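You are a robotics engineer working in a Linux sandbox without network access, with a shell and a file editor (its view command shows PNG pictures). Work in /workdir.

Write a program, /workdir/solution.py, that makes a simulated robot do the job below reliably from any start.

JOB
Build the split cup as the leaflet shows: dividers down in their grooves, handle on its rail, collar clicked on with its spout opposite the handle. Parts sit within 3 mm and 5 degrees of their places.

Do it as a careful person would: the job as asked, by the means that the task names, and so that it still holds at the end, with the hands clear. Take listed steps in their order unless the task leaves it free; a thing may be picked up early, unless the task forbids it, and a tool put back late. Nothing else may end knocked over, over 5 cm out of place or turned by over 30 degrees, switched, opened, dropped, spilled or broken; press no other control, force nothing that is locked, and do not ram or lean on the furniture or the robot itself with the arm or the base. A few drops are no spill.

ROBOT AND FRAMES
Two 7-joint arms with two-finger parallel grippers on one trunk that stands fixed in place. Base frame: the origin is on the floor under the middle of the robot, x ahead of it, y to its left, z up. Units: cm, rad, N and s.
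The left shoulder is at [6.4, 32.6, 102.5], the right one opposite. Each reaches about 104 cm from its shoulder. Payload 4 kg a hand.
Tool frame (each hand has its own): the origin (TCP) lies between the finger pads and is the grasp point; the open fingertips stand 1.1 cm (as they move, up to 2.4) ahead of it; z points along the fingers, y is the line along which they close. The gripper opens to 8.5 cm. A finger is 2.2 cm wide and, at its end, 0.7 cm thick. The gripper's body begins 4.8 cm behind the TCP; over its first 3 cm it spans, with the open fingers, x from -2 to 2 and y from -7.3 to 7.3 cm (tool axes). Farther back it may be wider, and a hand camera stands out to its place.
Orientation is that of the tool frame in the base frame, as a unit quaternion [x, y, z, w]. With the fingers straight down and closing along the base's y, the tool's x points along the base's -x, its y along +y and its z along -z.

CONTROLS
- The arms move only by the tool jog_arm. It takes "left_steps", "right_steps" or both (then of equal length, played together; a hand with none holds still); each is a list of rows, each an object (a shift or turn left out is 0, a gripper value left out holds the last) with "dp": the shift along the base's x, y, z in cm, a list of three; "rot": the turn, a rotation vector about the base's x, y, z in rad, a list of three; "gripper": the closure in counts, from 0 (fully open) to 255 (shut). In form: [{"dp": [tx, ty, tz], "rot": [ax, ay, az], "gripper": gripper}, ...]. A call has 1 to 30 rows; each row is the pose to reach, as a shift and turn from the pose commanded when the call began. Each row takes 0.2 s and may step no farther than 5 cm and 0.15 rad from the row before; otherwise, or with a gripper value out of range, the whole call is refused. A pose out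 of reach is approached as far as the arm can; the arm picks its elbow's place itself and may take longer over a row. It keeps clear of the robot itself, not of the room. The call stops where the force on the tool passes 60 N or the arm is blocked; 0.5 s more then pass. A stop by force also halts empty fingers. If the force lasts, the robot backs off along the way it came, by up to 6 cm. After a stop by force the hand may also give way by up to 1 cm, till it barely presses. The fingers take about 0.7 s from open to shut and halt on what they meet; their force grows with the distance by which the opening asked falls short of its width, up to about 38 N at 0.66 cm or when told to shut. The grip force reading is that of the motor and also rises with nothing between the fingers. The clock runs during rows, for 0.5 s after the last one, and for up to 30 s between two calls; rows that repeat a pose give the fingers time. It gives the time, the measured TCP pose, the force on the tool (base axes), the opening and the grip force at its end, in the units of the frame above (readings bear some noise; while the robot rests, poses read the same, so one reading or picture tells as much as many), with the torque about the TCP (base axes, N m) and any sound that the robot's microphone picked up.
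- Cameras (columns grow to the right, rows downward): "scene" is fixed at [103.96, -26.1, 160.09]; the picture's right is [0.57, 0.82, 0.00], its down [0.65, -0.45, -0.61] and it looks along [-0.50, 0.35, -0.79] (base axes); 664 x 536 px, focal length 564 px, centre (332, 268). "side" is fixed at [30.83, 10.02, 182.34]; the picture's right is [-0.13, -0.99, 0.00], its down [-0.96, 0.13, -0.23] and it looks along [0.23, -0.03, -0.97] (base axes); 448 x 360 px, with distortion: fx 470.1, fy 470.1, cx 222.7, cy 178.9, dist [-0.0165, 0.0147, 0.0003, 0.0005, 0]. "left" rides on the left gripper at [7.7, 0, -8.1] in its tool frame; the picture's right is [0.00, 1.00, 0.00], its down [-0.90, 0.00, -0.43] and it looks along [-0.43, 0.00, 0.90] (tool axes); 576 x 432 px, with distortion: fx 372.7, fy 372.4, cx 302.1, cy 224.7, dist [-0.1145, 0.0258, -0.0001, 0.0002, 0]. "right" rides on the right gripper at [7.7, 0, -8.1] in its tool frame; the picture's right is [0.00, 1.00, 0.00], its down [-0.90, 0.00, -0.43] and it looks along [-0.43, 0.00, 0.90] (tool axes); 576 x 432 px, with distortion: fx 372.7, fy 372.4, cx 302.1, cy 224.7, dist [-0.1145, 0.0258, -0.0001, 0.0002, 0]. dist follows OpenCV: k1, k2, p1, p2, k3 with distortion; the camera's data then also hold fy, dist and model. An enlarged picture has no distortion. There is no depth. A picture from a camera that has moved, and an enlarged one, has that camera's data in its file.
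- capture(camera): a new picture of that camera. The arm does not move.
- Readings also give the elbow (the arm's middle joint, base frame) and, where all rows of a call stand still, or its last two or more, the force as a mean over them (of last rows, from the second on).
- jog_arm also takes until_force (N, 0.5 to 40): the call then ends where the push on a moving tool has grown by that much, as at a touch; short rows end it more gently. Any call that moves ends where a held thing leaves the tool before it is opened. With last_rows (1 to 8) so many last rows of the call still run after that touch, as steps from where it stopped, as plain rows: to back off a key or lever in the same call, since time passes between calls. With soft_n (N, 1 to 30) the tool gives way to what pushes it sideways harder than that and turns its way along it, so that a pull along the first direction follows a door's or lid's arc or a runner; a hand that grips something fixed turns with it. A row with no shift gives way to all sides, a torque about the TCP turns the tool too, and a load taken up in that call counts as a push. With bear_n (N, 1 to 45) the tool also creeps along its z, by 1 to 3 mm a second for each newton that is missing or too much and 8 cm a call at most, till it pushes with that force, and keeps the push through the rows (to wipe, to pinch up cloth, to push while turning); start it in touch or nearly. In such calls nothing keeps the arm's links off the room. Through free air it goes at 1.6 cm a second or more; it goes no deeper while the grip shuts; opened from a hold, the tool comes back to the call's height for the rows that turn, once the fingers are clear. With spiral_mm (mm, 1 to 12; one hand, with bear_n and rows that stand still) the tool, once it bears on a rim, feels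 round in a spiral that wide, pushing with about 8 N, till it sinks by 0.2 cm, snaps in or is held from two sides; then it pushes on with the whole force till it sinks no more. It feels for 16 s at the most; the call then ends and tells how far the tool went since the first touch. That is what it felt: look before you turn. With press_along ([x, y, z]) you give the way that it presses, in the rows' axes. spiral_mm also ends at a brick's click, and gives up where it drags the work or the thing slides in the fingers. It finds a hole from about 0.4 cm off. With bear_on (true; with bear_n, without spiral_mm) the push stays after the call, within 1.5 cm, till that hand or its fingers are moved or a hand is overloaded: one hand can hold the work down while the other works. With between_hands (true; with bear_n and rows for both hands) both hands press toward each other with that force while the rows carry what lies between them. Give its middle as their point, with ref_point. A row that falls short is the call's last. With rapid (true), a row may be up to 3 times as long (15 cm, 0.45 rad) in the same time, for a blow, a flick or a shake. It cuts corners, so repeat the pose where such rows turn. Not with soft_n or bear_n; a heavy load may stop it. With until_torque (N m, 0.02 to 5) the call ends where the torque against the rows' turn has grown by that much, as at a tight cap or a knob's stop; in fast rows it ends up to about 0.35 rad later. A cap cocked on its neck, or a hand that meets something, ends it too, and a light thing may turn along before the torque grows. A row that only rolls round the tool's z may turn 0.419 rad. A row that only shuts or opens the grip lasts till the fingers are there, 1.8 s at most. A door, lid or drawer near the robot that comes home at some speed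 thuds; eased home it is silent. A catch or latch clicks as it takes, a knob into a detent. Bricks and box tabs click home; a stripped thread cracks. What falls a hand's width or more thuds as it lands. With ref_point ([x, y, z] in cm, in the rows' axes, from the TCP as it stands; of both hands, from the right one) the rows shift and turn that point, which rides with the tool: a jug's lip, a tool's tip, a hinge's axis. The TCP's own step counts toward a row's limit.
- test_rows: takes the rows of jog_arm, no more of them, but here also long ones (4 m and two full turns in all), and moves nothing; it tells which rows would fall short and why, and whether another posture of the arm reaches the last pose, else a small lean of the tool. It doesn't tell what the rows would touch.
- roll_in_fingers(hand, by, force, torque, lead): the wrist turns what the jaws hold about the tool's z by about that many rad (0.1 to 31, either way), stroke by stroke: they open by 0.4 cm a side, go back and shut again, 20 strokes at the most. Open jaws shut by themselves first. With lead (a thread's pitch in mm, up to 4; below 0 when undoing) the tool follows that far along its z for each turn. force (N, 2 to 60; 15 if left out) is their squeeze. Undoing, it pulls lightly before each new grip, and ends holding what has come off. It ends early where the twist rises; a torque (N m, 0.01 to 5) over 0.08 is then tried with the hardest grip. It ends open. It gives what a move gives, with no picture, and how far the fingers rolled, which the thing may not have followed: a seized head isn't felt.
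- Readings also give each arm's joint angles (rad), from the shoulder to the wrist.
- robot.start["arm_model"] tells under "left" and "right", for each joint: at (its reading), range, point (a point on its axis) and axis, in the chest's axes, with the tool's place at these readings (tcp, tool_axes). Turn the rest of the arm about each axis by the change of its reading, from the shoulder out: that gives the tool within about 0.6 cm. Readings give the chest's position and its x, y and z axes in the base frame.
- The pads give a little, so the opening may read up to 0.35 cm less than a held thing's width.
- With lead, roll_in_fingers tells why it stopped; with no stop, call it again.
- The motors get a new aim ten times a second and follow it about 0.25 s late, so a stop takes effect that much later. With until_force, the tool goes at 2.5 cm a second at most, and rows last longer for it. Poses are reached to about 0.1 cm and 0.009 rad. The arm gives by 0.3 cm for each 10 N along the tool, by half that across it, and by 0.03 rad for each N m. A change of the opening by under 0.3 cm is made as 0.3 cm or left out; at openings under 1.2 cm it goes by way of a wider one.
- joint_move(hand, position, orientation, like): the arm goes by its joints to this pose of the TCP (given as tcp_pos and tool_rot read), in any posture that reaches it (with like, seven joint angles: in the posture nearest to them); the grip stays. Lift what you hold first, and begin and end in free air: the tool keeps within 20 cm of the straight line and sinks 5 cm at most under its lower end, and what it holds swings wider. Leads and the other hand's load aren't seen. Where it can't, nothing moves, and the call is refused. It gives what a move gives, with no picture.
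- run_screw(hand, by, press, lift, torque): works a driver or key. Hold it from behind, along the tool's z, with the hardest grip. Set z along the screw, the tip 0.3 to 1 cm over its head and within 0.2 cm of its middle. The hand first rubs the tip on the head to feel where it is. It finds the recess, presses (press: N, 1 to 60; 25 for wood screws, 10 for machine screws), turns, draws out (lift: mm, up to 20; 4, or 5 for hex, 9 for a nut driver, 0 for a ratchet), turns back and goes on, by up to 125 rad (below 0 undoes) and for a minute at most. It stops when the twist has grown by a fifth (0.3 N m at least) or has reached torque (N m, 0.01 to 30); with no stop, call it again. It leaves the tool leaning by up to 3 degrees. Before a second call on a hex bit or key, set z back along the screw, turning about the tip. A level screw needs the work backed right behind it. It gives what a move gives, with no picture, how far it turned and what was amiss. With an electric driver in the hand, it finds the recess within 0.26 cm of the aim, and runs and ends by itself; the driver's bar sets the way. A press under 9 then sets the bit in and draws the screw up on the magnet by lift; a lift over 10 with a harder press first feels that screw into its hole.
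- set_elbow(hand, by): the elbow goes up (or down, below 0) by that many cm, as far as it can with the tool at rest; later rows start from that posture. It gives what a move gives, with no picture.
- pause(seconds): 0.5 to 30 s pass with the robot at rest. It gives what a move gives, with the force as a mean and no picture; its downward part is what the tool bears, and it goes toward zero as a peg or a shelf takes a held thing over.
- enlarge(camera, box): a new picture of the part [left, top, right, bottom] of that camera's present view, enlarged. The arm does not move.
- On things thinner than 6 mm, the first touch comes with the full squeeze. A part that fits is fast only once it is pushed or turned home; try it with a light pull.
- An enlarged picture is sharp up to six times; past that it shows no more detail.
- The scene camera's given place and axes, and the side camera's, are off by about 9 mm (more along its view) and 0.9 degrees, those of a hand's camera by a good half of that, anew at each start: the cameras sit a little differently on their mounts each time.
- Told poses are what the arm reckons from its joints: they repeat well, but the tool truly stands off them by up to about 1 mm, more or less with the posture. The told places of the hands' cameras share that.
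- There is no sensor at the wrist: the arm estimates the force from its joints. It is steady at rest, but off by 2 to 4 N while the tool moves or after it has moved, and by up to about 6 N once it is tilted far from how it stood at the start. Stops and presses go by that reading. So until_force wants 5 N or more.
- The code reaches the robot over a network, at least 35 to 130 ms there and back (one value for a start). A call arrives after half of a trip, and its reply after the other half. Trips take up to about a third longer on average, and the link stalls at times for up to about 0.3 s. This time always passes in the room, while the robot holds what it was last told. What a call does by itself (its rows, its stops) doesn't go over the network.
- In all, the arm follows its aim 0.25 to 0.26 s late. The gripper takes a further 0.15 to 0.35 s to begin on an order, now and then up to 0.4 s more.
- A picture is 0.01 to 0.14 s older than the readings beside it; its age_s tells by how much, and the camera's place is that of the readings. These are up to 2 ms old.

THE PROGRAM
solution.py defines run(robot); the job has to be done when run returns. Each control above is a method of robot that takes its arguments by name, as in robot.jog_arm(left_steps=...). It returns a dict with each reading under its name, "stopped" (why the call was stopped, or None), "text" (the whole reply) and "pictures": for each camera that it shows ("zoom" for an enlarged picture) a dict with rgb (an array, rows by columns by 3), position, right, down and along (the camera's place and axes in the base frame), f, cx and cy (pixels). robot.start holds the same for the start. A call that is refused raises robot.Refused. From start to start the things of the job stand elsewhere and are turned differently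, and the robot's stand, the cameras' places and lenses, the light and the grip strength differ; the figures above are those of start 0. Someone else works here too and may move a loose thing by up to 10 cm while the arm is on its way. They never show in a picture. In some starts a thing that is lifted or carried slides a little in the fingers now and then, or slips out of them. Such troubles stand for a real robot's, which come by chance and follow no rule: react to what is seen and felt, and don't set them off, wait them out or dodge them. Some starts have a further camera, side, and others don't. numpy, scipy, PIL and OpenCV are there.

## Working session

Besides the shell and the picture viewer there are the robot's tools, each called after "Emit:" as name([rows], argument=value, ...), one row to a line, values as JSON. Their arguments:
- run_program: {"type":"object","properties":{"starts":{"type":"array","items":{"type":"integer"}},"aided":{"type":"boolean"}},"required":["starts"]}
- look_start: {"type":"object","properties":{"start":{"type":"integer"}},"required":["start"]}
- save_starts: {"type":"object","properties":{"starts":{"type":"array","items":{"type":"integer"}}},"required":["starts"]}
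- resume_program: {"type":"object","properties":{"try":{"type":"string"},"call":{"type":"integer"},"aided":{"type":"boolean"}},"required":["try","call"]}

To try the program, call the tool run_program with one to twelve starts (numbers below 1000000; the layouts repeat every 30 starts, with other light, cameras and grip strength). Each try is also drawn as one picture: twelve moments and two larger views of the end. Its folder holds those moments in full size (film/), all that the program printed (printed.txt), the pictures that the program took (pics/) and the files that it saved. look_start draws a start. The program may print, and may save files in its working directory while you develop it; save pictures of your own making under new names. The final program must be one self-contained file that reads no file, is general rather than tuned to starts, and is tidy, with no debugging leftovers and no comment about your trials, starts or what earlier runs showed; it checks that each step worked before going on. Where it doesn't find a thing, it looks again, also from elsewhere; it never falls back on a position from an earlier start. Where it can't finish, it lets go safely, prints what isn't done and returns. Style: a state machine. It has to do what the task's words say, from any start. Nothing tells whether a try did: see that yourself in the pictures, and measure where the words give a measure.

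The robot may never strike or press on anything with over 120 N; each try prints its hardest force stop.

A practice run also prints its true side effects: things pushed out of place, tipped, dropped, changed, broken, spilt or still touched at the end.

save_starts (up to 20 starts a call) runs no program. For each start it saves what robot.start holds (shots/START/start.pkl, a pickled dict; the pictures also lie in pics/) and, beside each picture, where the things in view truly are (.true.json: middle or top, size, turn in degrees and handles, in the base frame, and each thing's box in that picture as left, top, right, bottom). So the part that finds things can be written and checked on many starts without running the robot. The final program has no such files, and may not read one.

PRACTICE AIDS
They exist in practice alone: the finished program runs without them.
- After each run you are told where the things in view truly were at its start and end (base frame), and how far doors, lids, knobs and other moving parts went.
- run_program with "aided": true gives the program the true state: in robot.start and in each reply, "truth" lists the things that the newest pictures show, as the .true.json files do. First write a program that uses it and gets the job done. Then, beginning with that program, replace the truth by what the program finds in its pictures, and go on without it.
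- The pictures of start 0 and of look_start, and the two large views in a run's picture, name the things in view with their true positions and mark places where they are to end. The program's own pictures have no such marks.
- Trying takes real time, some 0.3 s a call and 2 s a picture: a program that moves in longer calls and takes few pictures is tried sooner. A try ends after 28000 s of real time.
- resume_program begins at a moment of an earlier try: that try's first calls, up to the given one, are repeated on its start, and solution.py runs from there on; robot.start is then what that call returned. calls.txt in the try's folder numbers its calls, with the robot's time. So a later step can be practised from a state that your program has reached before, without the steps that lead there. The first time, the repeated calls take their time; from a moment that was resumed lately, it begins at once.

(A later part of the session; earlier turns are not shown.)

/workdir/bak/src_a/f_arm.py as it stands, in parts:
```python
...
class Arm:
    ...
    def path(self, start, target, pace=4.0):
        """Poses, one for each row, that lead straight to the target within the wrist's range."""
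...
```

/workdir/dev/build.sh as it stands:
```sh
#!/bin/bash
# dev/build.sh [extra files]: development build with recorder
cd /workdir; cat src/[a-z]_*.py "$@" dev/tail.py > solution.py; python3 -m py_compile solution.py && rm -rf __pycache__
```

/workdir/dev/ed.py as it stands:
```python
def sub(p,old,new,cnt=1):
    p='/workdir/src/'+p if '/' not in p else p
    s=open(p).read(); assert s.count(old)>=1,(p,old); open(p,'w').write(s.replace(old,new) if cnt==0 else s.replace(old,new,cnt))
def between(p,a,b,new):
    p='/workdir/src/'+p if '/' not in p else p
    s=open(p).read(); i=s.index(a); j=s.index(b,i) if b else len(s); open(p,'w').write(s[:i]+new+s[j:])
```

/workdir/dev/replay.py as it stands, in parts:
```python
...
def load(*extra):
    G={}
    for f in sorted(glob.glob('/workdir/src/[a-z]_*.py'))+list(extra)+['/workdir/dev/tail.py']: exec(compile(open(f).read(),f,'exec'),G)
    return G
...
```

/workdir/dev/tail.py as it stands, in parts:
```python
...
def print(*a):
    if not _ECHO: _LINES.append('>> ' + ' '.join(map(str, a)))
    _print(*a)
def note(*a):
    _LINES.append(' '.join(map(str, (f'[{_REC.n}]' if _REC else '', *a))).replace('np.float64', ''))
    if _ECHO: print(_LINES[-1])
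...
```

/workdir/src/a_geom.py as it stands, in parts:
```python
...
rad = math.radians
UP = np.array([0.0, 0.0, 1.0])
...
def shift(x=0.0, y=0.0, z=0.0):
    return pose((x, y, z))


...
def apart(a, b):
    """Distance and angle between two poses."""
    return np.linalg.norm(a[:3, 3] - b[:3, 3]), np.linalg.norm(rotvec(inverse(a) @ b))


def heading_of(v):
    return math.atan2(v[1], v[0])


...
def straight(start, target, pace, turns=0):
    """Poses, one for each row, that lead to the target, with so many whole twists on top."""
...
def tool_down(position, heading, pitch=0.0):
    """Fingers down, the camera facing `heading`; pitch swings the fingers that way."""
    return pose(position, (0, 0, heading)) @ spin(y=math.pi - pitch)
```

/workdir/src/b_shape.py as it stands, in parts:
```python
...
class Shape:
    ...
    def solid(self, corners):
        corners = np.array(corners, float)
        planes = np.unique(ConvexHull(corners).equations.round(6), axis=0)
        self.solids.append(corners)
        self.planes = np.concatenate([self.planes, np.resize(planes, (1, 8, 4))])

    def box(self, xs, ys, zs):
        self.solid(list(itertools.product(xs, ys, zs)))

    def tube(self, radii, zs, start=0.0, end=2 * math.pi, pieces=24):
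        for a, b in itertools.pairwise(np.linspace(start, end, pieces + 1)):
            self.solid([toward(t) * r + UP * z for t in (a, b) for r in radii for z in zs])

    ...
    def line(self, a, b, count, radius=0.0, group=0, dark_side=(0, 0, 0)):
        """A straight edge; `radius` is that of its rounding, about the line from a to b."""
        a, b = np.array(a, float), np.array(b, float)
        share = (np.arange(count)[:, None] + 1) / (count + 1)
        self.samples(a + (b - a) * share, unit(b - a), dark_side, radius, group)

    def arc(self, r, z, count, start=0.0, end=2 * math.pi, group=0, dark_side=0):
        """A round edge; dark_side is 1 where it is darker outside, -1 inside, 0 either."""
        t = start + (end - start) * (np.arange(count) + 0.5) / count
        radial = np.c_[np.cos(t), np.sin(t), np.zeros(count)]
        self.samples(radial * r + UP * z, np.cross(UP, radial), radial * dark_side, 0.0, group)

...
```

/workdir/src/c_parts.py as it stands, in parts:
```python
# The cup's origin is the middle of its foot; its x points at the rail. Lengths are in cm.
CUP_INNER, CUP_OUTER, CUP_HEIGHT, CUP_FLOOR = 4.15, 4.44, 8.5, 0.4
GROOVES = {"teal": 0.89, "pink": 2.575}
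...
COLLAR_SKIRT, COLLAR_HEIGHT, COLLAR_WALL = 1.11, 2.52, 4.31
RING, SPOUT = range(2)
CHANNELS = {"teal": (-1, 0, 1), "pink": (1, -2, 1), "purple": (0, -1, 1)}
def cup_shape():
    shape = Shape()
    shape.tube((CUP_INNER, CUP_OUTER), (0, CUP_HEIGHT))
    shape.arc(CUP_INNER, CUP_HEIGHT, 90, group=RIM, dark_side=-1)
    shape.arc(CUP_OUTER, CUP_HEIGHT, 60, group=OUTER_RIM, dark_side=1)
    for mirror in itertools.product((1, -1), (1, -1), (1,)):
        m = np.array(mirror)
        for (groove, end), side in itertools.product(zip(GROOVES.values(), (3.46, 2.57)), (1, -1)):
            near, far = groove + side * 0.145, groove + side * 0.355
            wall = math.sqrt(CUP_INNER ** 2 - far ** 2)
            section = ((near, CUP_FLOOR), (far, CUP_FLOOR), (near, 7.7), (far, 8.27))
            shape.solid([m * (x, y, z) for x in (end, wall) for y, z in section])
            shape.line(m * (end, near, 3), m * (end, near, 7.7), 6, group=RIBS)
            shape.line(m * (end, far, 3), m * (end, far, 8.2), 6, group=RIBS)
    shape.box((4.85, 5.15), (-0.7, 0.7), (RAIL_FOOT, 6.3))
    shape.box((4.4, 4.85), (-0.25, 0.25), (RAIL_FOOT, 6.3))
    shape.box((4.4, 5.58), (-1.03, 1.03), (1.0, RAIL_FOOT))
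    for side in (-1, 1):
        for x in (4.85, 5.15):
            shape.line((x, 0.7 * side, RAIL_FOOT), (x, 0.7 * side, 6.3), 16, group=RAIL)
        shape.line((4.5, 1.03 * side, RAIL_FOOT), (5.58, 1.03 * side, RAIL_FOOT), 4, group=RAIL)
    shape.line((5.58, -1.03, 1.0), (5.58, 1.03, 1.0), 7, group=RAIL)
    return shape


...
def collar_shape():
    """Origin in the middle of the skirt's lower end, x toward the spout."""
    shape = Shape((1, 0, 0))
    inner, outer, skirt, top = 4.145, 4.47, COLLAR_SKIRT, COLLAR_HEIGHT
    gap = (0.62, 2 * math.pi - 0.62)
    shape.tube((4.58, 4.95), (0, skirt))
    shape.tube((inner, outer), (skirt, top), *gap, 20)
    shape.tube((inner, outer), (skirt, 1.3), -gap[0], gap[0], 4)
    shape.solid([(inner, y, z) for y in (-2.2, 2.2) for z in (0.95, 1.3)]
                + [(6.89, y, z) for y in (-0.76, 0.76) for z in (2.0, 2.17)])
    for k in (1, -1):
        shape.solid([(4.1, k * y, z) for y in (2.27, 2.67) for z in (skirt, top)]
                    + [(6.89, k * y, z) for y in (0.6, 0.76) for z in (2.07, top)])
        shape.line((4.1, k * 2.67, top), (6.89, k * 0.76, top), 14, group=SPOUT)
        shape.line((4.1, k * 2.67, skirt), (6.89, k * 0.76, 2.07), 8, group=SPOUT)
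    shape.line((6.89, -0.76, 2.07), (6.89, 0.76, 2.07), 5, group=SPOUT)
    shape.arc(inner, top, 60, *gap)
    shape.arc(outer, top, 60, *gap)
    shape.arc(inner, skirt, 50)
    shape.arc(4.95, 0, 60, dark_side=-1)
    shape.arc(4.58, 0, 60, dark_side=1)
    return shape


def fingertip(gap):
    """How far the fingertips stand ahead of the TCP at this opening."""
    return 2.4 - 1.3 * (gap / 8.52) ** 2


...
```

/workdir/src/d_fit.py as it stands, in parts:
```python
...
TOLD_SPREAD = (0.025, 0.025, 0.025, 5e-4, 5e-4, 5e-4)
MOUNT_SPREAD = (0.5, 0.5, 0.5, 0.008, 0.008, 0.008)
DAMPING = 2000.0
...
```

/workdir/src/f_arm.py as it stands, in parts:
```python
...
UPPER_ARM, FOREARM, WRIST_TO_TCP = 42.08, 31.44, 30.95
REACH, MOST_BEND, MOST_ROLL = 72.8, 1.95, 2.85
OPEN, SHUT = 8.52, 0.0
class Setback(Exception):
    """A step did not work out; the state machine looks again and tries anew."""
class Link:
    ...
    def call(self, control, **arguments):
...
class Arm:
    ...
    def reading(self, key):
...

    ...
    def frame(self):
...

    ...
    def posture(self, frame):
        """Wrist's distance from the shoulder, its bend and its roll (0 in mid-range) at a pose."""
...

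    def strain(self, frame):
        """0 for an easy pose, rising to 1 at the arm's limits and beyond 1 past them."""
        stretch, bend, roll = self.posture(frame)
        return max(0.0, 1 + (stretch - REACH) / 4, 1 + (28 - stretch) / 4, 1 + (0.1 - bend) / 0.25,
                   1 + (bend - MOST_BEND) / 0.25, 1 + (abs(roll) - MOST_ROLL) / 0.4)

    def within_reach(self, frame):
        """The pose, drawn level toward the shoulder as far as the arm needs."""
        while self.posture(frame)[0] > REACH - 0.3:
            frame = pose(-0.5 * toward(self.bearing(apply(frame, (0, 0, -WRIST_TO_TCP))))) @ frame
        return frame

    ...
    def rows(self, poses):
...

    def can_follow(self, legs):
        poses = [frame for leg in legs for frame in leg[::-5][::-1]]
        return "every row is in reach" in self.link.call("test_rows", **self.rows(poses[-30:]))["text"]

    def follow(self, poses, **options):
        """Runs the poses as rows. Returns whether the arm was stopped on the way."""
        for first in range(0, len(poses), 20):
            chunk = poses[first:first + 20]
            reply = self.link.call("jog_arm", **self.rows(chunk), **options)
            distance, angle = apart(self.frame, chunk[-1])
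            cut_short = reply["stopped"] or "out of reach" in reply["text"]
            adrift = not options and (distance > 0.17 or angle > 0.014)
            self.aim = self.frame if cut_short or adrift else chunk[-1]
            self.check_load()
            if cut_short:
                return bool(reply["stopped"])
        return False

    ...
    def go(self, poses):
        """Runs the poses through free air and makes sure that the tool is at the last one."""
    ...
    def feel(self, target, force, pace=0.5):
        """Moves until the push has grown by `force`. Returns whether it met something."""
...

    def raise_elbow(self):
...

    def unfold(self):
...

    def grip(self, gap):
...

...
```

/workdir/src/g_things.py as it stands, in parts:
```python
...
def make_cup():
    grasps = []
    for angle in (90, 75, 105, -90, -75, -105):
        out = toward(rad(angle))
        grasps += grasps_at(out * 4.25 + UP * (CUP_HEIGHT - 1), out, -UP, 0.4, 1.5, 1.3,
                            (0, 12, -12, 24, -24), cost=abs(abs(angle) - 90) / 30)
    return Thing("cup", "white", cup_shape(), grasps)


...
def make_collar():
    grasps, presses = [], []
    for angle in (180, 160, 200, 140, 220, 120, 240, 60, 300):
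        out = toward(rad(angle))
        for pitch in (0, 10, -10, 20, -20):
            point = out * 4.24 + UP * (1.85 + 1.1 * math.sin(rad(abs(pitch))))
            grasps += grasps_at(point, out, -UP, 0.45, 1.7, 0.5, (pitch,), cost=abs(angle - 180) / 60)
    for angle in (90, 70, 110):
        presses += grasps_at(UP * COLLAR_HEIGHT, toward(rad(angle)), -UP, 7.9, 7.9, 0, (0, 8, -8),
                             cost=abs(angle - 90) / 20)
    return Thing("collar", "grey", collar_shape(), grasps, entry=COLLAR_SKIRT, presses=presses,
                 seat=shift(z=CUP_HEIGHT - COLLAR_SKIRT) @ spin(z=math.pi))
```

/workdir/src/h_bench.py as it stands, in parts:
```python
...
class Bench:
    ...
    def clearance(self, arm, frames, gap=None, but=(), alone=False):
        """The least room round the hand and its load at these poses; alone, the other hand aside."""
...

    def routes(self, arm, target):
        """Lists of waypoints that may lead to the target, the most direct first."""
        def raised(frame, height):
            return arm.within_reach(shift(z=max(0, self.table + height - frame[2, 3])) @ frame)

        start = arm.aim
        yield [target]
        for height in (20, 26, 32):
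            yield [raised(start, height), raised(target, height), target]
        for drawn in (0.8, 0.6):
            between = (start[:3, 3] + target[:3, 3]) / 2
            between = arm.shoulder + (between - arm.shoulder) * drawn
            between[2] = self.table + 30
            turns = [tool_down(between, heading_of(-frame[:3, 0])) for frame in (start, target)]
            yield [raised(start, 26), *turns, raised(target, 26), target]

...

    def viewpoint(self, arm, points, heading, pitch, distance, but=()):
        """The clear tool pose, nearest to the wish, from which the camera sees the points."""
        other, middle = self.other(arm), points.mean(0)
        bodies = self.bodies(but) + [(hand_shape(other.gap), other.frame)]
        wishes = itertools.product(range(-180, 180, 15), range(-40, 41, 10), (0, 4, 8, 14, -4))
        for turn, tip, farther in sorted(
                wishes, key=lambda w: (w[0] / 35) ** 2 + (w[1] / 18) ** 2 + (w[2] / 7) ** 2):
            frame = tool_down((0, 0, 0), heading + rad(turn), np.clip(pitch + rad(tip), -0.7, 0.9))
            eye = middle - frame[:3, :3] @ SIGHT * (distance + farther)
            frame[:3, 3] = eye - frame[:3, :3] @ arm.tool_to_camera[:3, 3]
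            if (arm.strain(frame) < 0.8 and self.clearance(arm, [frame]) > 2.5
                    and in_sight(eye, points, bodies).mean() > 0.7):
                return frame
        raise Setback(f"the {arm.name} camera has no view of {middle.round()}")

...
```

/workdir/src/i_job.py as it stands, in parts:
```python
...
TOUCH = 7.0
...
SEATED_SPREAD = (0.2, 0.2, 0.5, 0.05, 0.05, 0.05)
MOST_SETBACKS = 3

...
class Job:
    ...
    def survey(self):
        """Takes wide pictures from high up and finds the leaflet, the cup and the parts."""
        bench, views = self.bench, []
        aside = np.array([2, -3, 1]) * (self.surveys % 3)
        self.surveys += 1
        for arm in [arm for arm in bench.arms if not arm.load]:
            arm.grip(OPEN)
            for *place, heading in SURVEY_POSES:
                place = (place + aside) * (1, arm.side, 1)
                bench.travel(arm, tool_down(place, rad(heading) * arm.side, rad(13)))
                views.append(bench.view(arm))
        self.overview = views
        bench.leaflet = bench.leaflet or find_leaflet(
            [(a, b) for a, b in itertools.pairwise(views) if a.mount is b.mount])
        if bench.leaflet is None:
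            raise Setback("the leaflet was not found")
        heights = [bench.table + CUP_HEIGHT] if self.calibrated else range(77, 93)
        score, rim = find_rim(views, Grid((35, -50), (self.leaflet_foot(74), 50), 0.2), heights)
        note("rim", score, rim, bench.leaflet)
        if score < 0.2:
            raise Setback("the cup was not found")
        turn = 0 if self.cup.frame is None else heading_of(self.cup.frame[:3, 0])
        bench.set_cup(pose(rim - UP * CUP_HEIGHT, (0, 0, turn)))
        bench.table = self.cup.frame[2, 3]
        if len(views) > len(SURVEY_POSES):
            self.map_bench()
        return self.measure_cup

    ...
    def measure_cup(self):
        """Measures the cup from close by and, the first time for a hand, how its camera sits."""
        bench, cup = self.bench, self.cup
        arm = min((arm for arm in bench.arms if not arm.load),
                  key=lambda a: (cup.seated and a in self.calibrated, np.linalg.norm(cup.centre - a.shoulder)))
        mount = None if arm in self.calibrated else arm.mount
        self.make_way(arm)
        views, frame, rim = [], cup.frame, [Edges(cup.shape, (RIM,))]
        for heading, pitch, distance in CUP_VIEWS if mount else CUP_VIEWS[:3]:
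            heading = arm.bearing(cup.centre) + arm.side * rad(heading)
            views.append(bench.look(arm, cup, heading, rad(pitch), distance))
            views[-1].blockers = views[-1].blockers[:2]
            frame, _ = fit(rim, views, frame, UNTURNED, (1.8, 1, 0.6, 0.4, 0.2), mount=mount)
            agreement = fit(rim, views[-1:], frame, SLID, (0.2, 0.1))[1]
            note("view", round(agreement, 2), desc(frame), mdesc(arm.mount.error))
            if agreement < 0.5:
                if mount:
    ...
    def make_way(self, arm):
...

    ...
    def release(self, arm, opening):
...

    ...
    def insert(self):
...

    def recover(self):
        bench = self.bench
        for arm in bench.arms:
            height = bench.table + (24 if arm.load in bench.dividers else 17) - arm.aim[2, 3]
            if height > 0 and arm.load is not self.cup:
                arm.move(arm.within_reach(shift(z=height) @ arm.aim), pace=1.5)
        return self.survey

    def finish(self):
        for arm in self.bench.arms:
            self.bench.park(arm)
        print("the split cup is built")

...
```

```bash
cd /workdir && python3 - <<'E'
import json,collections
C=collections.defaultdict(collections.Counter)
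for s in range(30):
    d=json.load(open(f'/workdir/shots/{s}/pics/000_scene.true.json'))
    d=d if isinstance(d,list) else d.get('things',d)
    for t in d:
        if 'size' in t: C[t['name']][(tuple(t['size']),tuple(t.get('foot_top_z',())))]+=1
for k,v in C.items(): print(k,v.most_common(3))
import pickle
st,log=pickle.load(open('runs/019_start30/rec.pkl','rb'))
for n in (285,290):
    print([ (t['name'],t['centre'],t.get('foot_top_z'),t.get('yaw')) for t in log[n][2].get('truth',[])])
E
```

```text
white split cup [(((10.1, 9.0, 8.5), (76.0, 84.5)), 30)]
narrow pink divider [(((6.2, 0.2, 10.6), (76.9, 87.5)), 60)]
wide teal divider [(((8.0, 0.2, 10.6), (76.9, 87.5)), 60)]
purple cup handle [(((4.2, 2.1, 5.0), (76.9, 81.9)), 28), (((4.2, 2.1, 5.0), (75.8, 78.2)), 2)]
grey spout collar [(((11.6, 9.7, 2.6), (76.9, 79.5)), 21), (((11.6, 9.7, 2.6), (76.0, 80.4)), 1), (((11.6, 9.7, 2.6), (75.7, 80.7)), 1)]
divider stand [(((24.0, 18.0, 3.3), (76.0, 79.3)), 23)]
cup parts board [(((24.0, 18.0, 0.9), (76.0, 76.9)), 26)]
split cup leaflet [(((42.0, 19.3, 26.5), (76.2, 102.7)), 6)]
[('white split cup', [56.3, 6.5, 80.2], [76.0, 84.5], -113.0), ('narrow pink divider', [58.9, 6.0, 81.7], [76.4, 87.0], 67.0), ('wide teal divider', [57.3, 6.6, 81.7], [76.4, 87.0], 67.0), ('wide teal divider', [55.6, 7.4, 81.7], [76.4, 87.0], 67.0), ('narrow pink divider', [54.1, 8.0, 81.7], [76.4, 87.0], 67.0), ('purple cup handle', [53.8, 0.8, 79.9], [77.3, 82.4], -113.0), ('grey spout collar', [67.2, -19.9, 78.2], [76.0, 80.4], -25.0), ('cup parts board', [59.7, -12.1, 76.4], [76.0, 76.9], -89.0), ('split cup leaflet', [82.5, 12.0, 89.5], [76.2, 102.7], -90.0), ('divider stand', [61.1, 36.6, 77.6], [76.0, 79.3], -90.0), ('berry stir stick', [97.3, 8.1, 83.1], [76.6, 89.6], -171.0), ('gold stir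 stick', [98.1, -1.1, 83.1], [76.6, 89.6], -173.0), ('berry paint cup', [97.6, 6.1, 80.6], [76.2, 85.0], -90.0)]
[('white split cup', [56.3, 6.5, 80.2], [76.0, 84.5], -113.0), ('narrow pink divider', [58.9, 6.0, 81.7], [76.4, 87.0], 67.0), ('wide teal divider', [57.3, 6.6, 81.7], [76.4, 87.0], 67.0), ('wide teal divider', [55.6, 7.4, 81.7], [76.4, 87.0], 67.0), ('narrow pink divider', [54.1, 8.0, 81.7], [76.4, 87.0], 67.0), ('purple cup handle', [53.8, 0.8, 79.9], [77.3, 82.4], -113.0), ('grey spout collar', [67.2, -19.9, 78.2], [76.0, 80.4], -25.0), ('cup parts board', [59.7, -12.1, 76.4], [76.0, 76.9], -89.0), ('kitchen scale tare button', [78.9, -45.5, 78.1], None, None), ('split cup leaflet', [82.5, 12.0, 89.5], [76.2, 102.7], -90.0), ('kitchen scale', [87.5, -40.0, 77.1], [76.2, 78.0], -90.0), ('white stir stick', [97.4, -14.8, 82.5], [76.6, 88.3], -103.0), ('measuring jug', [99.7, -16.5, 82.2], [76.2, 88.2], 133.0), ('divider stand', [61.1, 36.6, 77.6], [76.0, 79.3], -90.0), ('gold stir stick', [98.1, -1.1, 83.1], [76.6, 89.6], -173.0), ('gold paint cup', [98.4, -3.0, 80.6], [76.2, 85.0], -90.0)]
```

```bash
cd /workdir && mkdir -p bak && cp -r src bak/src_b && python3 - <<'E'
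import sys; sys.path.insert(0,'dev')
from ed import *
f='c_parts.py'
between(f,"CUP_INNER, CUP_OUTER","RING, SPOUT",'''CUP_INNER, CUP_OUTER, CUP_HEIGHT, CUP_FLOOR = 4.19, 4.48, 8.5, 0.4
GROOVES = {"teal": 0.9, "pink": 2.6}
RAIL_X, RAIL_FOOT, RAIL_TOP = 5.05, 1.43, 6.55
RIM, OUTER_RIM, RIBS, RAIL = range(4)
DIVIDER_HEIGHT, DIVIDER_SHOULDER, DIVIDER_HALF, TAB_HALF = 10.6, 7.9, 0.11, 1.3
DIVIDER_WIDTHS = {"teal": 8.0, "pink": 6.2}
HANDLE_HEIGHT = 5.0
COLLAR_SKIRT, COLLAR_HEIGHT, COLLAR_WALL = 1.2, 2.6, 4.26
''')
sub(f,"(3.46, 2.57)","(3.49, 2.59)")
between(f,"    shape.box((4.85, 5.15)","    return shape",'''    shape.box((4.9, 5.2), (-0.7, 0.7), (RAIL_FOOT, 6.3))
    shape.box((4.4, 4.9), (-0.25, 0.25), (RAIL_FOOT, 6.3))
    shape.box((4.4, 5.62), (-1.04, 1.04), (0.93, RAIL_FOOT))
    for side in (-1, 1):
        for x in (4.9, 5.2):
            shape.line((x, 0.7 * side, RAIL_FOOT), (x, 0.7 * side, 6.3), 16, group=RAIL)
        shape.line((4.5, 1.04 * side, RAIL_FOOT), (5.62, 1.04 * side, RAIL_FOOT), 4, group=RAIL)
    shape.line((5.62, -1.04, 0.93), (5.62, 1.04, 0.93), 7, group=RAIL)
''')
between(f,"    inner, outer, skirt, top = 4.145","def fingertip",'''    inner, outer, skirt, flange, top = 4.1, 4.42, COLLAR_SKIRT, 1.53, COLLAR_HEIGHT
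    gap, tip, lip = (0.62, 2 * math.pi - 0.62), 6.79, 1.92
    shape.tube((4.58, 4.85), (0.04, skirt))
    shape.tube((inner, 4.83), (skirt, flange))
    shape.tube((inner, outer), (flange, top), *gap, 20)
    shape.solid([(inner, y, z) for y in (-2.2, 2.2) for z in (skirt, flange)]
                + [(tip, y, z) for y in (-0.74, 0.74) for z in (lip, lip + 0.2)])
    for k in (1, -1):
        shape.solid([(4, k * y, z) for y in (1.92, 2.67) for z in (skirt, top)]
                    + [(tip, k * y, z) for y in (0.43, 0.74) for z in (lip, top)])
        shape.line((4, k * 2.67, top), (tip, k * 0.74, top), 14, group=SPOUT)
        shape.line((4, k * 1.92, top), (tip, k * 0.43, top), 8, group=SPOUT)
        shape.line((4, k * 2.67, skirt), (tip, k * 0.74, lip), 8, group=SPOUT)
    shape.line((tip, -0.74, lip), (tip, 0.74, lip), 5, group=SPOUT)
    shape.arc(inner, top, 60, *gap)
    shape.arc(outer, top, 60, *gap)
    shape.arc(4.83, flange, 40, *gap)
    shape.arc(inner, skirt, 50)
    shape.arc(4.85, 0.04, 60, dark_side=-1)
    shape.arc(4.58, 0.04, 60, dark_side=1)
    return shape


''')
sub(f,"1.035","1.04",0)
sub(f,"3.63","3.66",0)
sub(f,"2.97","3.0",0)
sub('g_things.py',"out * 4.25 + UP","out * (CUP_INNER + CUP_OUTER) / 2 + UP")
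sub('g_things.py',"point = out * 4.24 + UP * (1.85 + 1.1","point = out * COLLAR_WALL + UP * (2.2 + 1.1")
sub('d_fit.py',"MOUNT_SPREAD = (0.5, 0.5, 0.5,","MOUNT_SPREAD = (0.5, 0.5, 1.0,")
E
grep -n "cup wall\|4.25\|4.24" src/*.py; sed -n 1,60p runs/019_start30/notes.txt | cut -c1-170; sed -n 140,170p runs/019_start30/notes.txt | cut -c1-200
```

```text
[0] STATE unfold None t 0.0
[2] STATE survey None t 9.1
[16] rim 0.35106804966926575 [64.6 11.8 84. ] (array([-0.85, -0.03,  0.53]), (21.068401183307923))
[16] coarse teal divider 0.63 [56.86 31.   76.1 ] yaw -90.0 tilt 0.0 <off [-0.24  0.2  -0.83] 0.0 true tilt 0>
[16] coarse teal divider 0.61 [65.36 42.   76.1 ] yaw -90.0 tilt 0.0 <off [-0.34 -0.4  -0.83] 0.0 true tilt 0>
[16] coarse pink divider 0.63 [65.36 30.5  76.1 ] yaw 90.0 tilt 0.0 <off [-0.24 -0.3  -0.83] 0.0 true tilt 0>
[16] coarse pink divider 0.61 [56.86 42.5  76.1 ] yaw -90.0 tilt 0.0 <off [-0.34  0.1  -0.83] 0.0 true tilt 0>
[16] coarse handle 0.53 [ 54.31 -15.01  76.1 ] yaw -70.0 tilt 0.0 <off [-0.84  0.2  -0.8 ] 10.0 true tilt 0>
[16] coarse collar 0.65 [ 67.6  -20.12  76.1 ] yaw 140.0 tilt 0.0 <off [-0.34  0.4  -0.84] -15.0 true tilt 9>
[16] table 75.5 edge 48.85663992117626 foot 71.45663992117626
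[16] STATE measure_cup None t 23.7
[22] view 1.0 [64.65 11.31 75.99] yaw -0.0 tilt 0.0 t [ 0.01 -0.01  0.01] r [-0.41 -0.08 -0.1 ]
[25] view 1.0 [65.24 11.85 76.1 ] yaw -0.0 tilt 0.0 t [0.22 0.42 0.52] r [-0.5   0.31 -0.36]
[28] view 1.0 [65.33 11.5  75.44] yaw 0.0 tilt 0.0 t [-0.14  0.01  0.92] r [-0.38  0.35 -0.34]
[31] view 1.0 [65.34 11.63 75.78] yaw 0.0 tilt 0.0 t [-0.14  0.35  0.69] r [-0.29  0.52 -0.5 ]
[34] view 1.0 [65.26 11.62 75.91] yaw 0.0 tilt 0.0 t [0.01 0.42 0.53] r [-0.26  0.28 -0.27]
[37] view 1.0 [65.27 11.62 75.89] yaw -0.0 tilt 0.0 t [-0.01  0.39  0.53] r [-0.3   0.32 -0.27]
[40] view 1.0 [65.29 11.63 75.81] yaw -0.0 tilt 0.0 t [-0.01  0.33  0.61] r [-0.38  0.28 -0.26]
[40] mount left t [-0.07  0.34  0.61] r [-0.37  0.43 -0.36] 0.96 [65.29 11.63 75.82] yaw -109.2 tilt 0.0 <off [ 0.   -0.01 -0.13] -0.2 true tilt 0>
[40] coarse teal divider 0.64 [57.55 31.   76.42] yaw -90.0 tilt 0.0 <off [ 0.45  0.2  -0.51] 0.0 true tilt 0>
[40] coarse teal divider 0.62 [66.05 42.5  76.42] yaw 90.0 tilt 0.0 <off [ 0.35  0.1  -0.51] 0.0 true tilt 0>
[40] coarse pink divider 0.63 [66.05 31.   76.42] yaw -90.0 tilt 0.0 <off [ 0.45  0.2  -0.51] 0.0 true tilt 0>
[40] coarse pink divider 0.6 [57.55 42.5  76.42] yaw -90.0 tilt 0.0 <off [ 0.35  0.1  -0.51] 0.0 true tilt 0>
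[40] coarse handle 0.58 [ 55.55 -14.91  76.42] yaw -90.0 tilt 0.0 <off [-0.15  0.2  -0.48] -10.0 true tilt 0>
[40] coarse collar 0.68 [ 67.89 -19.98  76.42] yaw 150.0 tilt 0.0 <off [-0.15  0.4  -0.52] -5.0 true tilt 9>
[40] table 75.81676611171416 edge 49.0524719423339 foot 71.6524719423339
[40] STATE choose None t 47.7
[40] STATE plan_cup cup t 47.7
[40] STATE pick cup t 47.7
[40] plan left 0.0 grasp t [ 0.   -4.25  8.6 ] r [180.   0.   0.] goal [56.05  7.   75.82] yaw -115.0 tilt 0.0
[47] before grasp 0.96 t [ 0.02 -0.06 -0.06] r [ 0.05  0.04 -0.01]
[50] gripped 0.4 28.7 [-0.3 -2.   3.6]
[51] lifted 0.4 [ 0.4 -1.1 -2. ]
[51] STATE set_down cup t 72.6
[54] set down True t [-0.04  0.05 -0.04] r [-0.   -0.    0.35] 0.4
[56] STATE choose cup t 79.2
[56] STATE measure_cup cup t 79.2
[63] view 1.0 [55.58  7.37 75.86] yaw -115.0 tilt 0.0 t [-0.01  0.    0.01] r [-0.27 -0.09 -0.1 ]
[66] view 1.0 [56.    7.18 75.75] yaw -115.0 tilt 0.0 t [-0.34  0.15  0.28] r [-0.23 -0.13 -0.09]
[69] view 1.0 [56.    7.11 75.91] yaw -115.0 tilt 0.0 t [-0.41  0.26  0.15] r [-0.26 -0.1  -0.06]
[72] view 1.0 [56.03  7.12 75.99] yaw -115.0 tilt 0.0 t [-0.32  0.32  0.1 ] r [-0.26 -0.26  0.09]
[75] view 0.99 [56.03  7.12 75.99] yaw -115.0 tilt 0.0 t [-0.34  0.31  0.1 ] r [-0.26 -0.21  0.07]
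[78] view 1.0 [56.02  7.14 76.  ] yaw -115.0 tilt 0.0 t [-0.38  0.3   0.09] r [-0.27 -0.13  0.  ]
[81] view 1.0 [56.02  7.14 76.01] yaw -115.0 tilt 0.0 t [-0.38  0.31  0.09] r [-0.24 -0.1  -0.  ]
[81] mount right t [-0.37  0.29  0.1 ] r [-0.28 -0.12 -0.01] 0.95 [56.02  7.14 76.01] yaw -113.7 tilt 0.0 <off [-0.1   0.12  0.06] 0.3 true tilt 0>
[81] STATE choose cup t 112.0
[81] STATE locate teal divider t 112.0
[92] loose teal divider [(0.91), (0.28), (0.33), (0.22)] [57.18 30.78 76.63] yaw 89.6 tilt 0.0 <off [ 0.09 -0.02 -0.3 ] -0.4 true tilt 0>
[92] STATE pick teal divider t 137.9
[92] plan left 0.0 grasp t [-0.    0.   11.15] r [  0. 180.   0.] goal [56.84  6.78 76.41] yaw -113.7 tilt 0.0
[96] before grasp 0.9 t [0.02 0.04 0.01] r [0.04 0.01 0.2 ]
[99] gripped 0.24 26.1 [-1.7 -3.5  3.4]
[100] lifted 0.24 [-1.3  0.2  0. ]
[100] STATE align teal divider t 147.5
[110] cup 0.93 t [ 0.04  0.1  -0.16] r [-0.    0.   -0.34] <off [-0.03  0.05 -0.1 ] -0.0 true tilt 0>
[110] held 0.99 moved t [-0.05  0.    0.03] r [-0.07  0.06  0.35] to seat t [-0.12 -0.1  11.3 ] r [0.25 0.12 0.29] <off [ 0.05  0.06 -0.28] 0.3 true tilt 0>
[114] cup 0.93 t [ 0.02  0.   -0.03] r [-0.    0.    0.01] <off [-0.03  0.03 -0.13] -0.0 true tilt 0>
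[114] held 1.0 moved t [ 0.02 -0.03 -0.04] r [-0.1  -0.13  0.11] to seat t [-0.05  0.04  8.53] r [ 0.24 -0.07 -0.18] <off [ 0.05  0.02 -0.27] -0.2 true tilt 0>
[115] STATE insert teal divider t 163.8
[116] lower 6.8 False t [0.   0.05 6.73] r [ 0.24 -0.07 -0.18] [-0.2 -0.9  3.6] [0.17 0.   0.13]
[280] lower 3.75 False t [-0.06  0.    3.75] r [-0.27  0.16  0.21] [-0.3  0.9  0.3] [-0.16  0.11  0.39]
[281] lower -0.3 False t [-0.1   0.02 -0.11] r [-0.05  0.29  0.37] [-1.1  0.9  1.5] [-0.06 -0.12  0.06]
[283] STATE check handle t 399.9
[285] cup 0.61 t [-0.1   0.05  0.08] r [-0.   -0.    0.15] <off [-0.14 -0.01  0.06] -0.3 true tilt 0>
[285] check [(0.97), (0.97), (0.96)] t [-0.12  0.06 -0.09] r [ 0.62  1.51 -0.13] <off [ 0.03  0.2  -0.03] -0.4 true tilt 1>
[285] STATE choose handle t 399.9
[285] STATE locate collar t 399.9
[294] loose collar [(0.89)] [ 68.08 -20.35  76.44] yaw 155.4 tilt 9.1 <off [ 0.2  -0.13 -0.36] 0.4 true tilt 9>
[294] STATE pick collar t 411.9
[294] plan right 1.14 grasp t [-3.87  1.76  3.91] r [142.39  99.7  -12.46] goal [56.39  7.01 83.4 ] yaw 66.7 tilt 0.0
[299] before grasp 0.38 t [-0.02 -0.01  0.05] r [-0.01 -0.06  0.02]
>> setback in pick: the collar has been moved
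[299] STATE recover collar t 422.6
[300] STATE survey collar t 424.8
[302]    ! test_rows ['left hand would fall short: row 11, 12 (row 11: joint 6 at its end (1 is at the shoulder); short by 2.2 cm and 2.95 rad; another posture of the arm re']
[303]    ! test_rows ['left hand would fall short: row 12, 13, 14 (row 12: joint 6 at its end (1 is at the shoulder); short by 2.2 cm and 2.95 rad; another posture of the ar']
[304]    ! test_rows ['left hand would fall short: row 12, 13, 14 (row 12: joint 6 at its end (1 is at the shoulder); short by 2.2 cm and 2.95 rad; another posture of the ar']
[305]    ! test_rows ['left hand would fall short: row 12, 13, 14 (row 12: joint 6 at its end (1 is at the shoulder); short by 2.2 cm and 2.95 rad; another posture of the ar']
[306]    ! test_rows ['left hand would fall short: row 11, 12, 13, 14, 15, 16 (row 11: joint 6, 7 at its end (1 is at the shoulder); short by 0.3 cm and 0.209 rad; another p']
[307]    ! test_rows ['left hand would fall short: row 7, 8 (row 7: joint 6, 7 at its end (1 is at the shoulder); short by 3.6 cm and 0.017 rad; another posture of the arm r']
>> setback in survey: no clear way for the left arm to [ 47.  -3. 115.]
[307] STATE recover collar t 426.0
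[307] STATE survey collar t 426.0
[309]    ! test_rows ["left hand would fall short: row 11, 12 (row 11: the arm would meet the robot's body; short by 3.7 cm and 4.869 rad; another posture of the arm reaches"]
[310]    ! test_rows ["left hand would fall short: row 12, 13, 14 (row 12: the arm would meet the robot's body; short by 3.7 cm and 4.869 rad; another posture of the arm rea"]
[311]    ! test_rows ["left hand would fall short: row 12, 13, 14 (row 12: the arm would meet the robot's body; short by 3.7 cm and 4.869 rad; another posture of the arm rea"]
[312]    ! test_rows ["left hand would fall short: row 12, 13, 14 (row 12: the arm would meet the robot's body; short by 3.7 cm and 4.869 rad; another posture of the arm rea"]
[313]    ! test_rows ['left hand would fall short: row 11, 12, 13, 14, 15, 16 (row 11: joint 6, 7 at its end (1 is at the shoulder); short by 0.2 cm and 0.279 rad; another p']
[314]    ! test_rows ['left hand would fall short: row 3, 7, 8 (row 3: joint 6, 7 at its end (1 is at the shoulder); short by 0.7 cm and 0.0 rad; another posture of the arm ']
>> setback in survey: no clear way for the left arm to [ 49.  -6. 116.]
[314] STATE give_up collar t 428.1
```

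```bash
cd /workdir && python3 - <<'E'
import sys; sys.path.insert(0,'dev')
from ed import *
f='f_arm.py'
sub(f,"REACH, MOST_BEND, MOST_ROLL = 72.8, 1.95, 2.85","REACH, LEAST_BEND, MOST_BEND, MOST_ROLL = 72.8, 0.28, 1.95, 2.85")
between(f,"        return max(0.0, 1 + (stretch - REACH)","    def within_reach",'''        return max(0.0, 1 + (stretch - REACH) / 4, 1 + (28 - stretch) / 4,
                   1 + (LEAST_BEND - bend) / 0.25, 1 + (bend - MOST_BEND) / 0.25,
                   1 + (abs(roll) - MOST_ROLL) / 0.4)

''')
between(f,"    def can_follow","    def follow",'''    def can_follow(self, legs):
        """Whether all poses are in reach without the wrist passing through its straight posture."""
        bends = [self.posture(frame)[1] for frame in sum(legs, [self.aim])]
        if min(bends) < min(LEAST_BEND, bends[0], bends[-1]) - 0.05:
            return False
        poses = [frame for leg in legs for frame in leg[::-5][::-1]]
        return "every row is in reach" in self.link.call("test_rows", **self.rows(poses[-30:]))["text"]

''')
f='h_bench.py'
between(f,"    def routes","    def viewpoint",'''    def raised(self, arm, frame, height):
        """The pose, lifted to at least this height over the table and kept within reach."""
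        return arm.within_reach(shift(z=max(0, self.table + height - frame[2, 3])) @ frame)

    def routes(self, arm, target):
        """Lists of waypoints that may lead to the target, the most direct first."""
        ends = (arm.aim, target)
        yield [target]
        for height in (20, 26, 32):
            high = [self.raised(arm, frame, height) for frame in ends]
            yield [*high, target]
            upright = [arm.within_reach(tool_down(frame[:3, 3], heading_of(-frame[:3, 0]))) for frame in high]
            yield [high[0], *upright, high[1], target]
        for drawn in (0.8, 0.6):
            between = (arm.aim[:3, 3] + target[:3, 3]) / 2
            between = arm.shoulder + (between - arm.shoulder) * drawn
            between[2] = self.table + 30
            turns = [tool_down(between, heading_of(-frame[:3, 0])) for frame in ends]
            yield [self.raised(arm, arm.aim, 26), *turns, self.raised(arm, target, 26), target]

    def find_way(self, arm, target):
        """The legs of the first route that is clear and in reach, or None."""
        ends = min(self.clearance(arm, [frame]) for frame in (arm.frame, target))
        for route in self.routes(arm, target):
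            room = self.clearance(arm, sum(arm.legs(route, pace=1.5), []))
            if room > min(2.0, ends - 0.2) and arm.can_follow(arm.legs(route)):
                return arm.legs(route)
        return None

    def travel(self, arm, target):
        if self.table is None:
            return arm.go(arm.legs([target])[0])
        if max(apart(arm.aim, target)) < 0.01:
            return
        arm.raise_elbow()
        legs = self.find_way(arm, target)
        if legs is None and not arm.load:
            note("untangle", arm.name, arm.reading("joint angles"))
            arm.follow(straight(arm.aim, self.raised(arm, arm.aim, 32), 2.0))
            if self.clearance(arm, [arm.frame]) > 10:
                arm.unfold()
                legs = self.find_way(arm, target)
        if legs is None:
            raise Setback(f"no clear way for the {arm.name} arm to {target[:3, 3].round()}")
        for leg in legs:
            arm.go(leg)

    def park(self, arm):
        """Takes the arm out to its side; with a load it stays over the table."""
        if arm.load:
            waiting = tool_down((self.edge + 5, 34 * arm.side, self.table + 26), rad(60) * arm.side)
            self.travel(arm, waiting)
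        else:
            self.travel(arm, tool_down((36, 46 * arm.side, 108), rad(70) * arm.side))

''')
f='i_job.py'
sub(f,'''            arm.grip(OPEN)
            for *place''','''            self.make_way(arm)
            arm.grip(OPEN)
            for *place''')
between(f,"    def recover","    def finish",'''    def recover(self):
        """Takes the hands up and out of the work, to look at everything again."""
        bench = self.bench
        for arm in bench.arms:
            if arm.load is self.cup:
                arm.feel(shift(z=-3) @ arm.aim, TOUCH, pace=0.25)
                self.release(arm, self.plan.grasp.opening)
            if bench.table is not None:
                arm.follow(straight(arm.aim, bench.raised(arm, arm.aim, 24 if arm.load else 17), 1.5))
        return self.survey

''')
sub(f,"MOST_SETBACKS = 3","MOST_SETBACKS = 6")
E
dev/build.sh
```

```text
(no output)
```

Emit:
run_program(starts=[30,13], aided=true)

```text
start 30: the program ran to its end; ended at 604 s after 472 calls; force stops 0; side effects: none; picture: runs/021_start30/film.png
truly, at the start (base frame, cm): white split cup middle [65.1, 11.1, 80.2], turned -109.0 degrees; narrow pink divider middle [57.2, 42.4, 82.2], turned -90.0 degrees; wide teal divider middle [57.1, 30.8, 82.2], turned -90.0 degrees; wide teal divider middle [65.7, 42.4, 82.2], turned -90.0 degrees; narrow pink divider middle [65.6, 30.8, 82.2], turned -90.0 degrees; purple cup handle middle [55.7, -16.7, 79.4], turned -80.0 degrees; grey spout collar middle [67.2, -19.9, 78.2], turned -25.0 degrees; cup parts board middle [59.7, -12.1, 76.4], turned -89.0 degrees; divider stand middle [61.1, 36.6, 77.6], turned -90.0 degrees
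truly, at the end (base frame, cm): white split cup middle [56.9, 6.1, 80.2], turned -112.0 degrees; narrow pink divider middle [59.6, 5.7, 81.7], turned 68.0 degrees; wide teal divider middle [58.0, 6.3, 81.7], turned 68.0 degrees; wide teal divider middle [56.3, 7.0, 81.7], turned 68.0 degrees; narrow pink divider middle [54.8, 7.6, 81.7], turned -112.0 degrees; purple cup handle middle [54.7, 0.4, 79.9], turned -112.0 degrees; grey spout collar middle [57.5, 7.6, 84.6], turned -111.0 degrees; cup parts board middle [59.7, -12.1, 76.4], turned -89.0 degrees; split cup leaflet middle [82.5, 12.0, 89.5], turned -90.0 degrees
truly, parts that move: kitchen scale tare button slides from 0 (shut) to 2 (open) mm: -0 at the start, -0 to -0 on the way, -0 at the end
setback in press: the left arm did not get to [56.  7. 91.]
setback in measure_cup: the cup is not where it was
setback in measure_cup: the cup is not where it was
setback in measure_cup: the cup is not where it was
setback in measure_cup: the cup is not where it was
setback in measure_cup: the cup is not where it was
not done: collar
cpu 43

start 13: the program ran to its end; ended at 657 s after 498 calls; force stops 0; side effects: none; picture: runs/021_start13/film.png
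truly, at the start (base frame, cm): white split cup middle [69.6, -0.1, 80.2], turned -97.0 degrees; narrow pink divider middle [61.7, 31.6, 82.2], turned -90.0 degrees; wide teal divider middle [61.7, 20.0, 82.2], turned -90.0 degrees; wide teal divider middle [70.2, 31.6, 82.2], turned -90.0 degrees; narrow pink divider middle [70.2, 20.0, 82.2], turned -90.0 degrees; purple cup handle middle [58.9, -8.6, 79.4], turned -98.0 degrees; grey spout collar middle [63.0, -26.1, 78.2], turned -175.0 degrees; divider stand middle [65.7, 25.8, 77.6], turned -90.0 degrees; cup parts board middle [67.2, -20.5, 76.4], turned -90.0 degrees
truly, at the end (base frame, cm): white split cup middle [62.3, 3.9, 80.2], turned -114.0 degrees; narrow pink divider middle [64.9, 3.3, 81.7], turned -114.0 degrees; wide teal divider middle [63.3, 4.0, 81.7], turned -114.0 degrees; wide teal divider middle [61.7, 4.7, 81.7], turned 66.0 degrees; narrow pink divider middle [60.1, 5.4, 81.7], turned -114.0 degrees; purple cup handle middle [59.8, -1.7, 79.9], turned -114.0 degrees; grey spout collar middle [62.9, 5.3, 84.6], turned -114.0 degrees; split cup leaflet middle [87.5, 2.0, 89.5], turned -90.0 degrees; divider stand middle [65.6, 25.8, 77.6], turned -90.0 degrees; cup parts board middle [67.2, -20.5, 76.4], turned -90.0 degrees
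setback in locate: the handle is not where it was
setback in check: the cup has been moved
setback in measure_cup: the cup is not where it was
setback in measure_cup: the cup is not where it was
setback in measure_cup: the cup is not where it was
setback in measure_cup: the cup is not where it was
not done: collar
cpu 54
```

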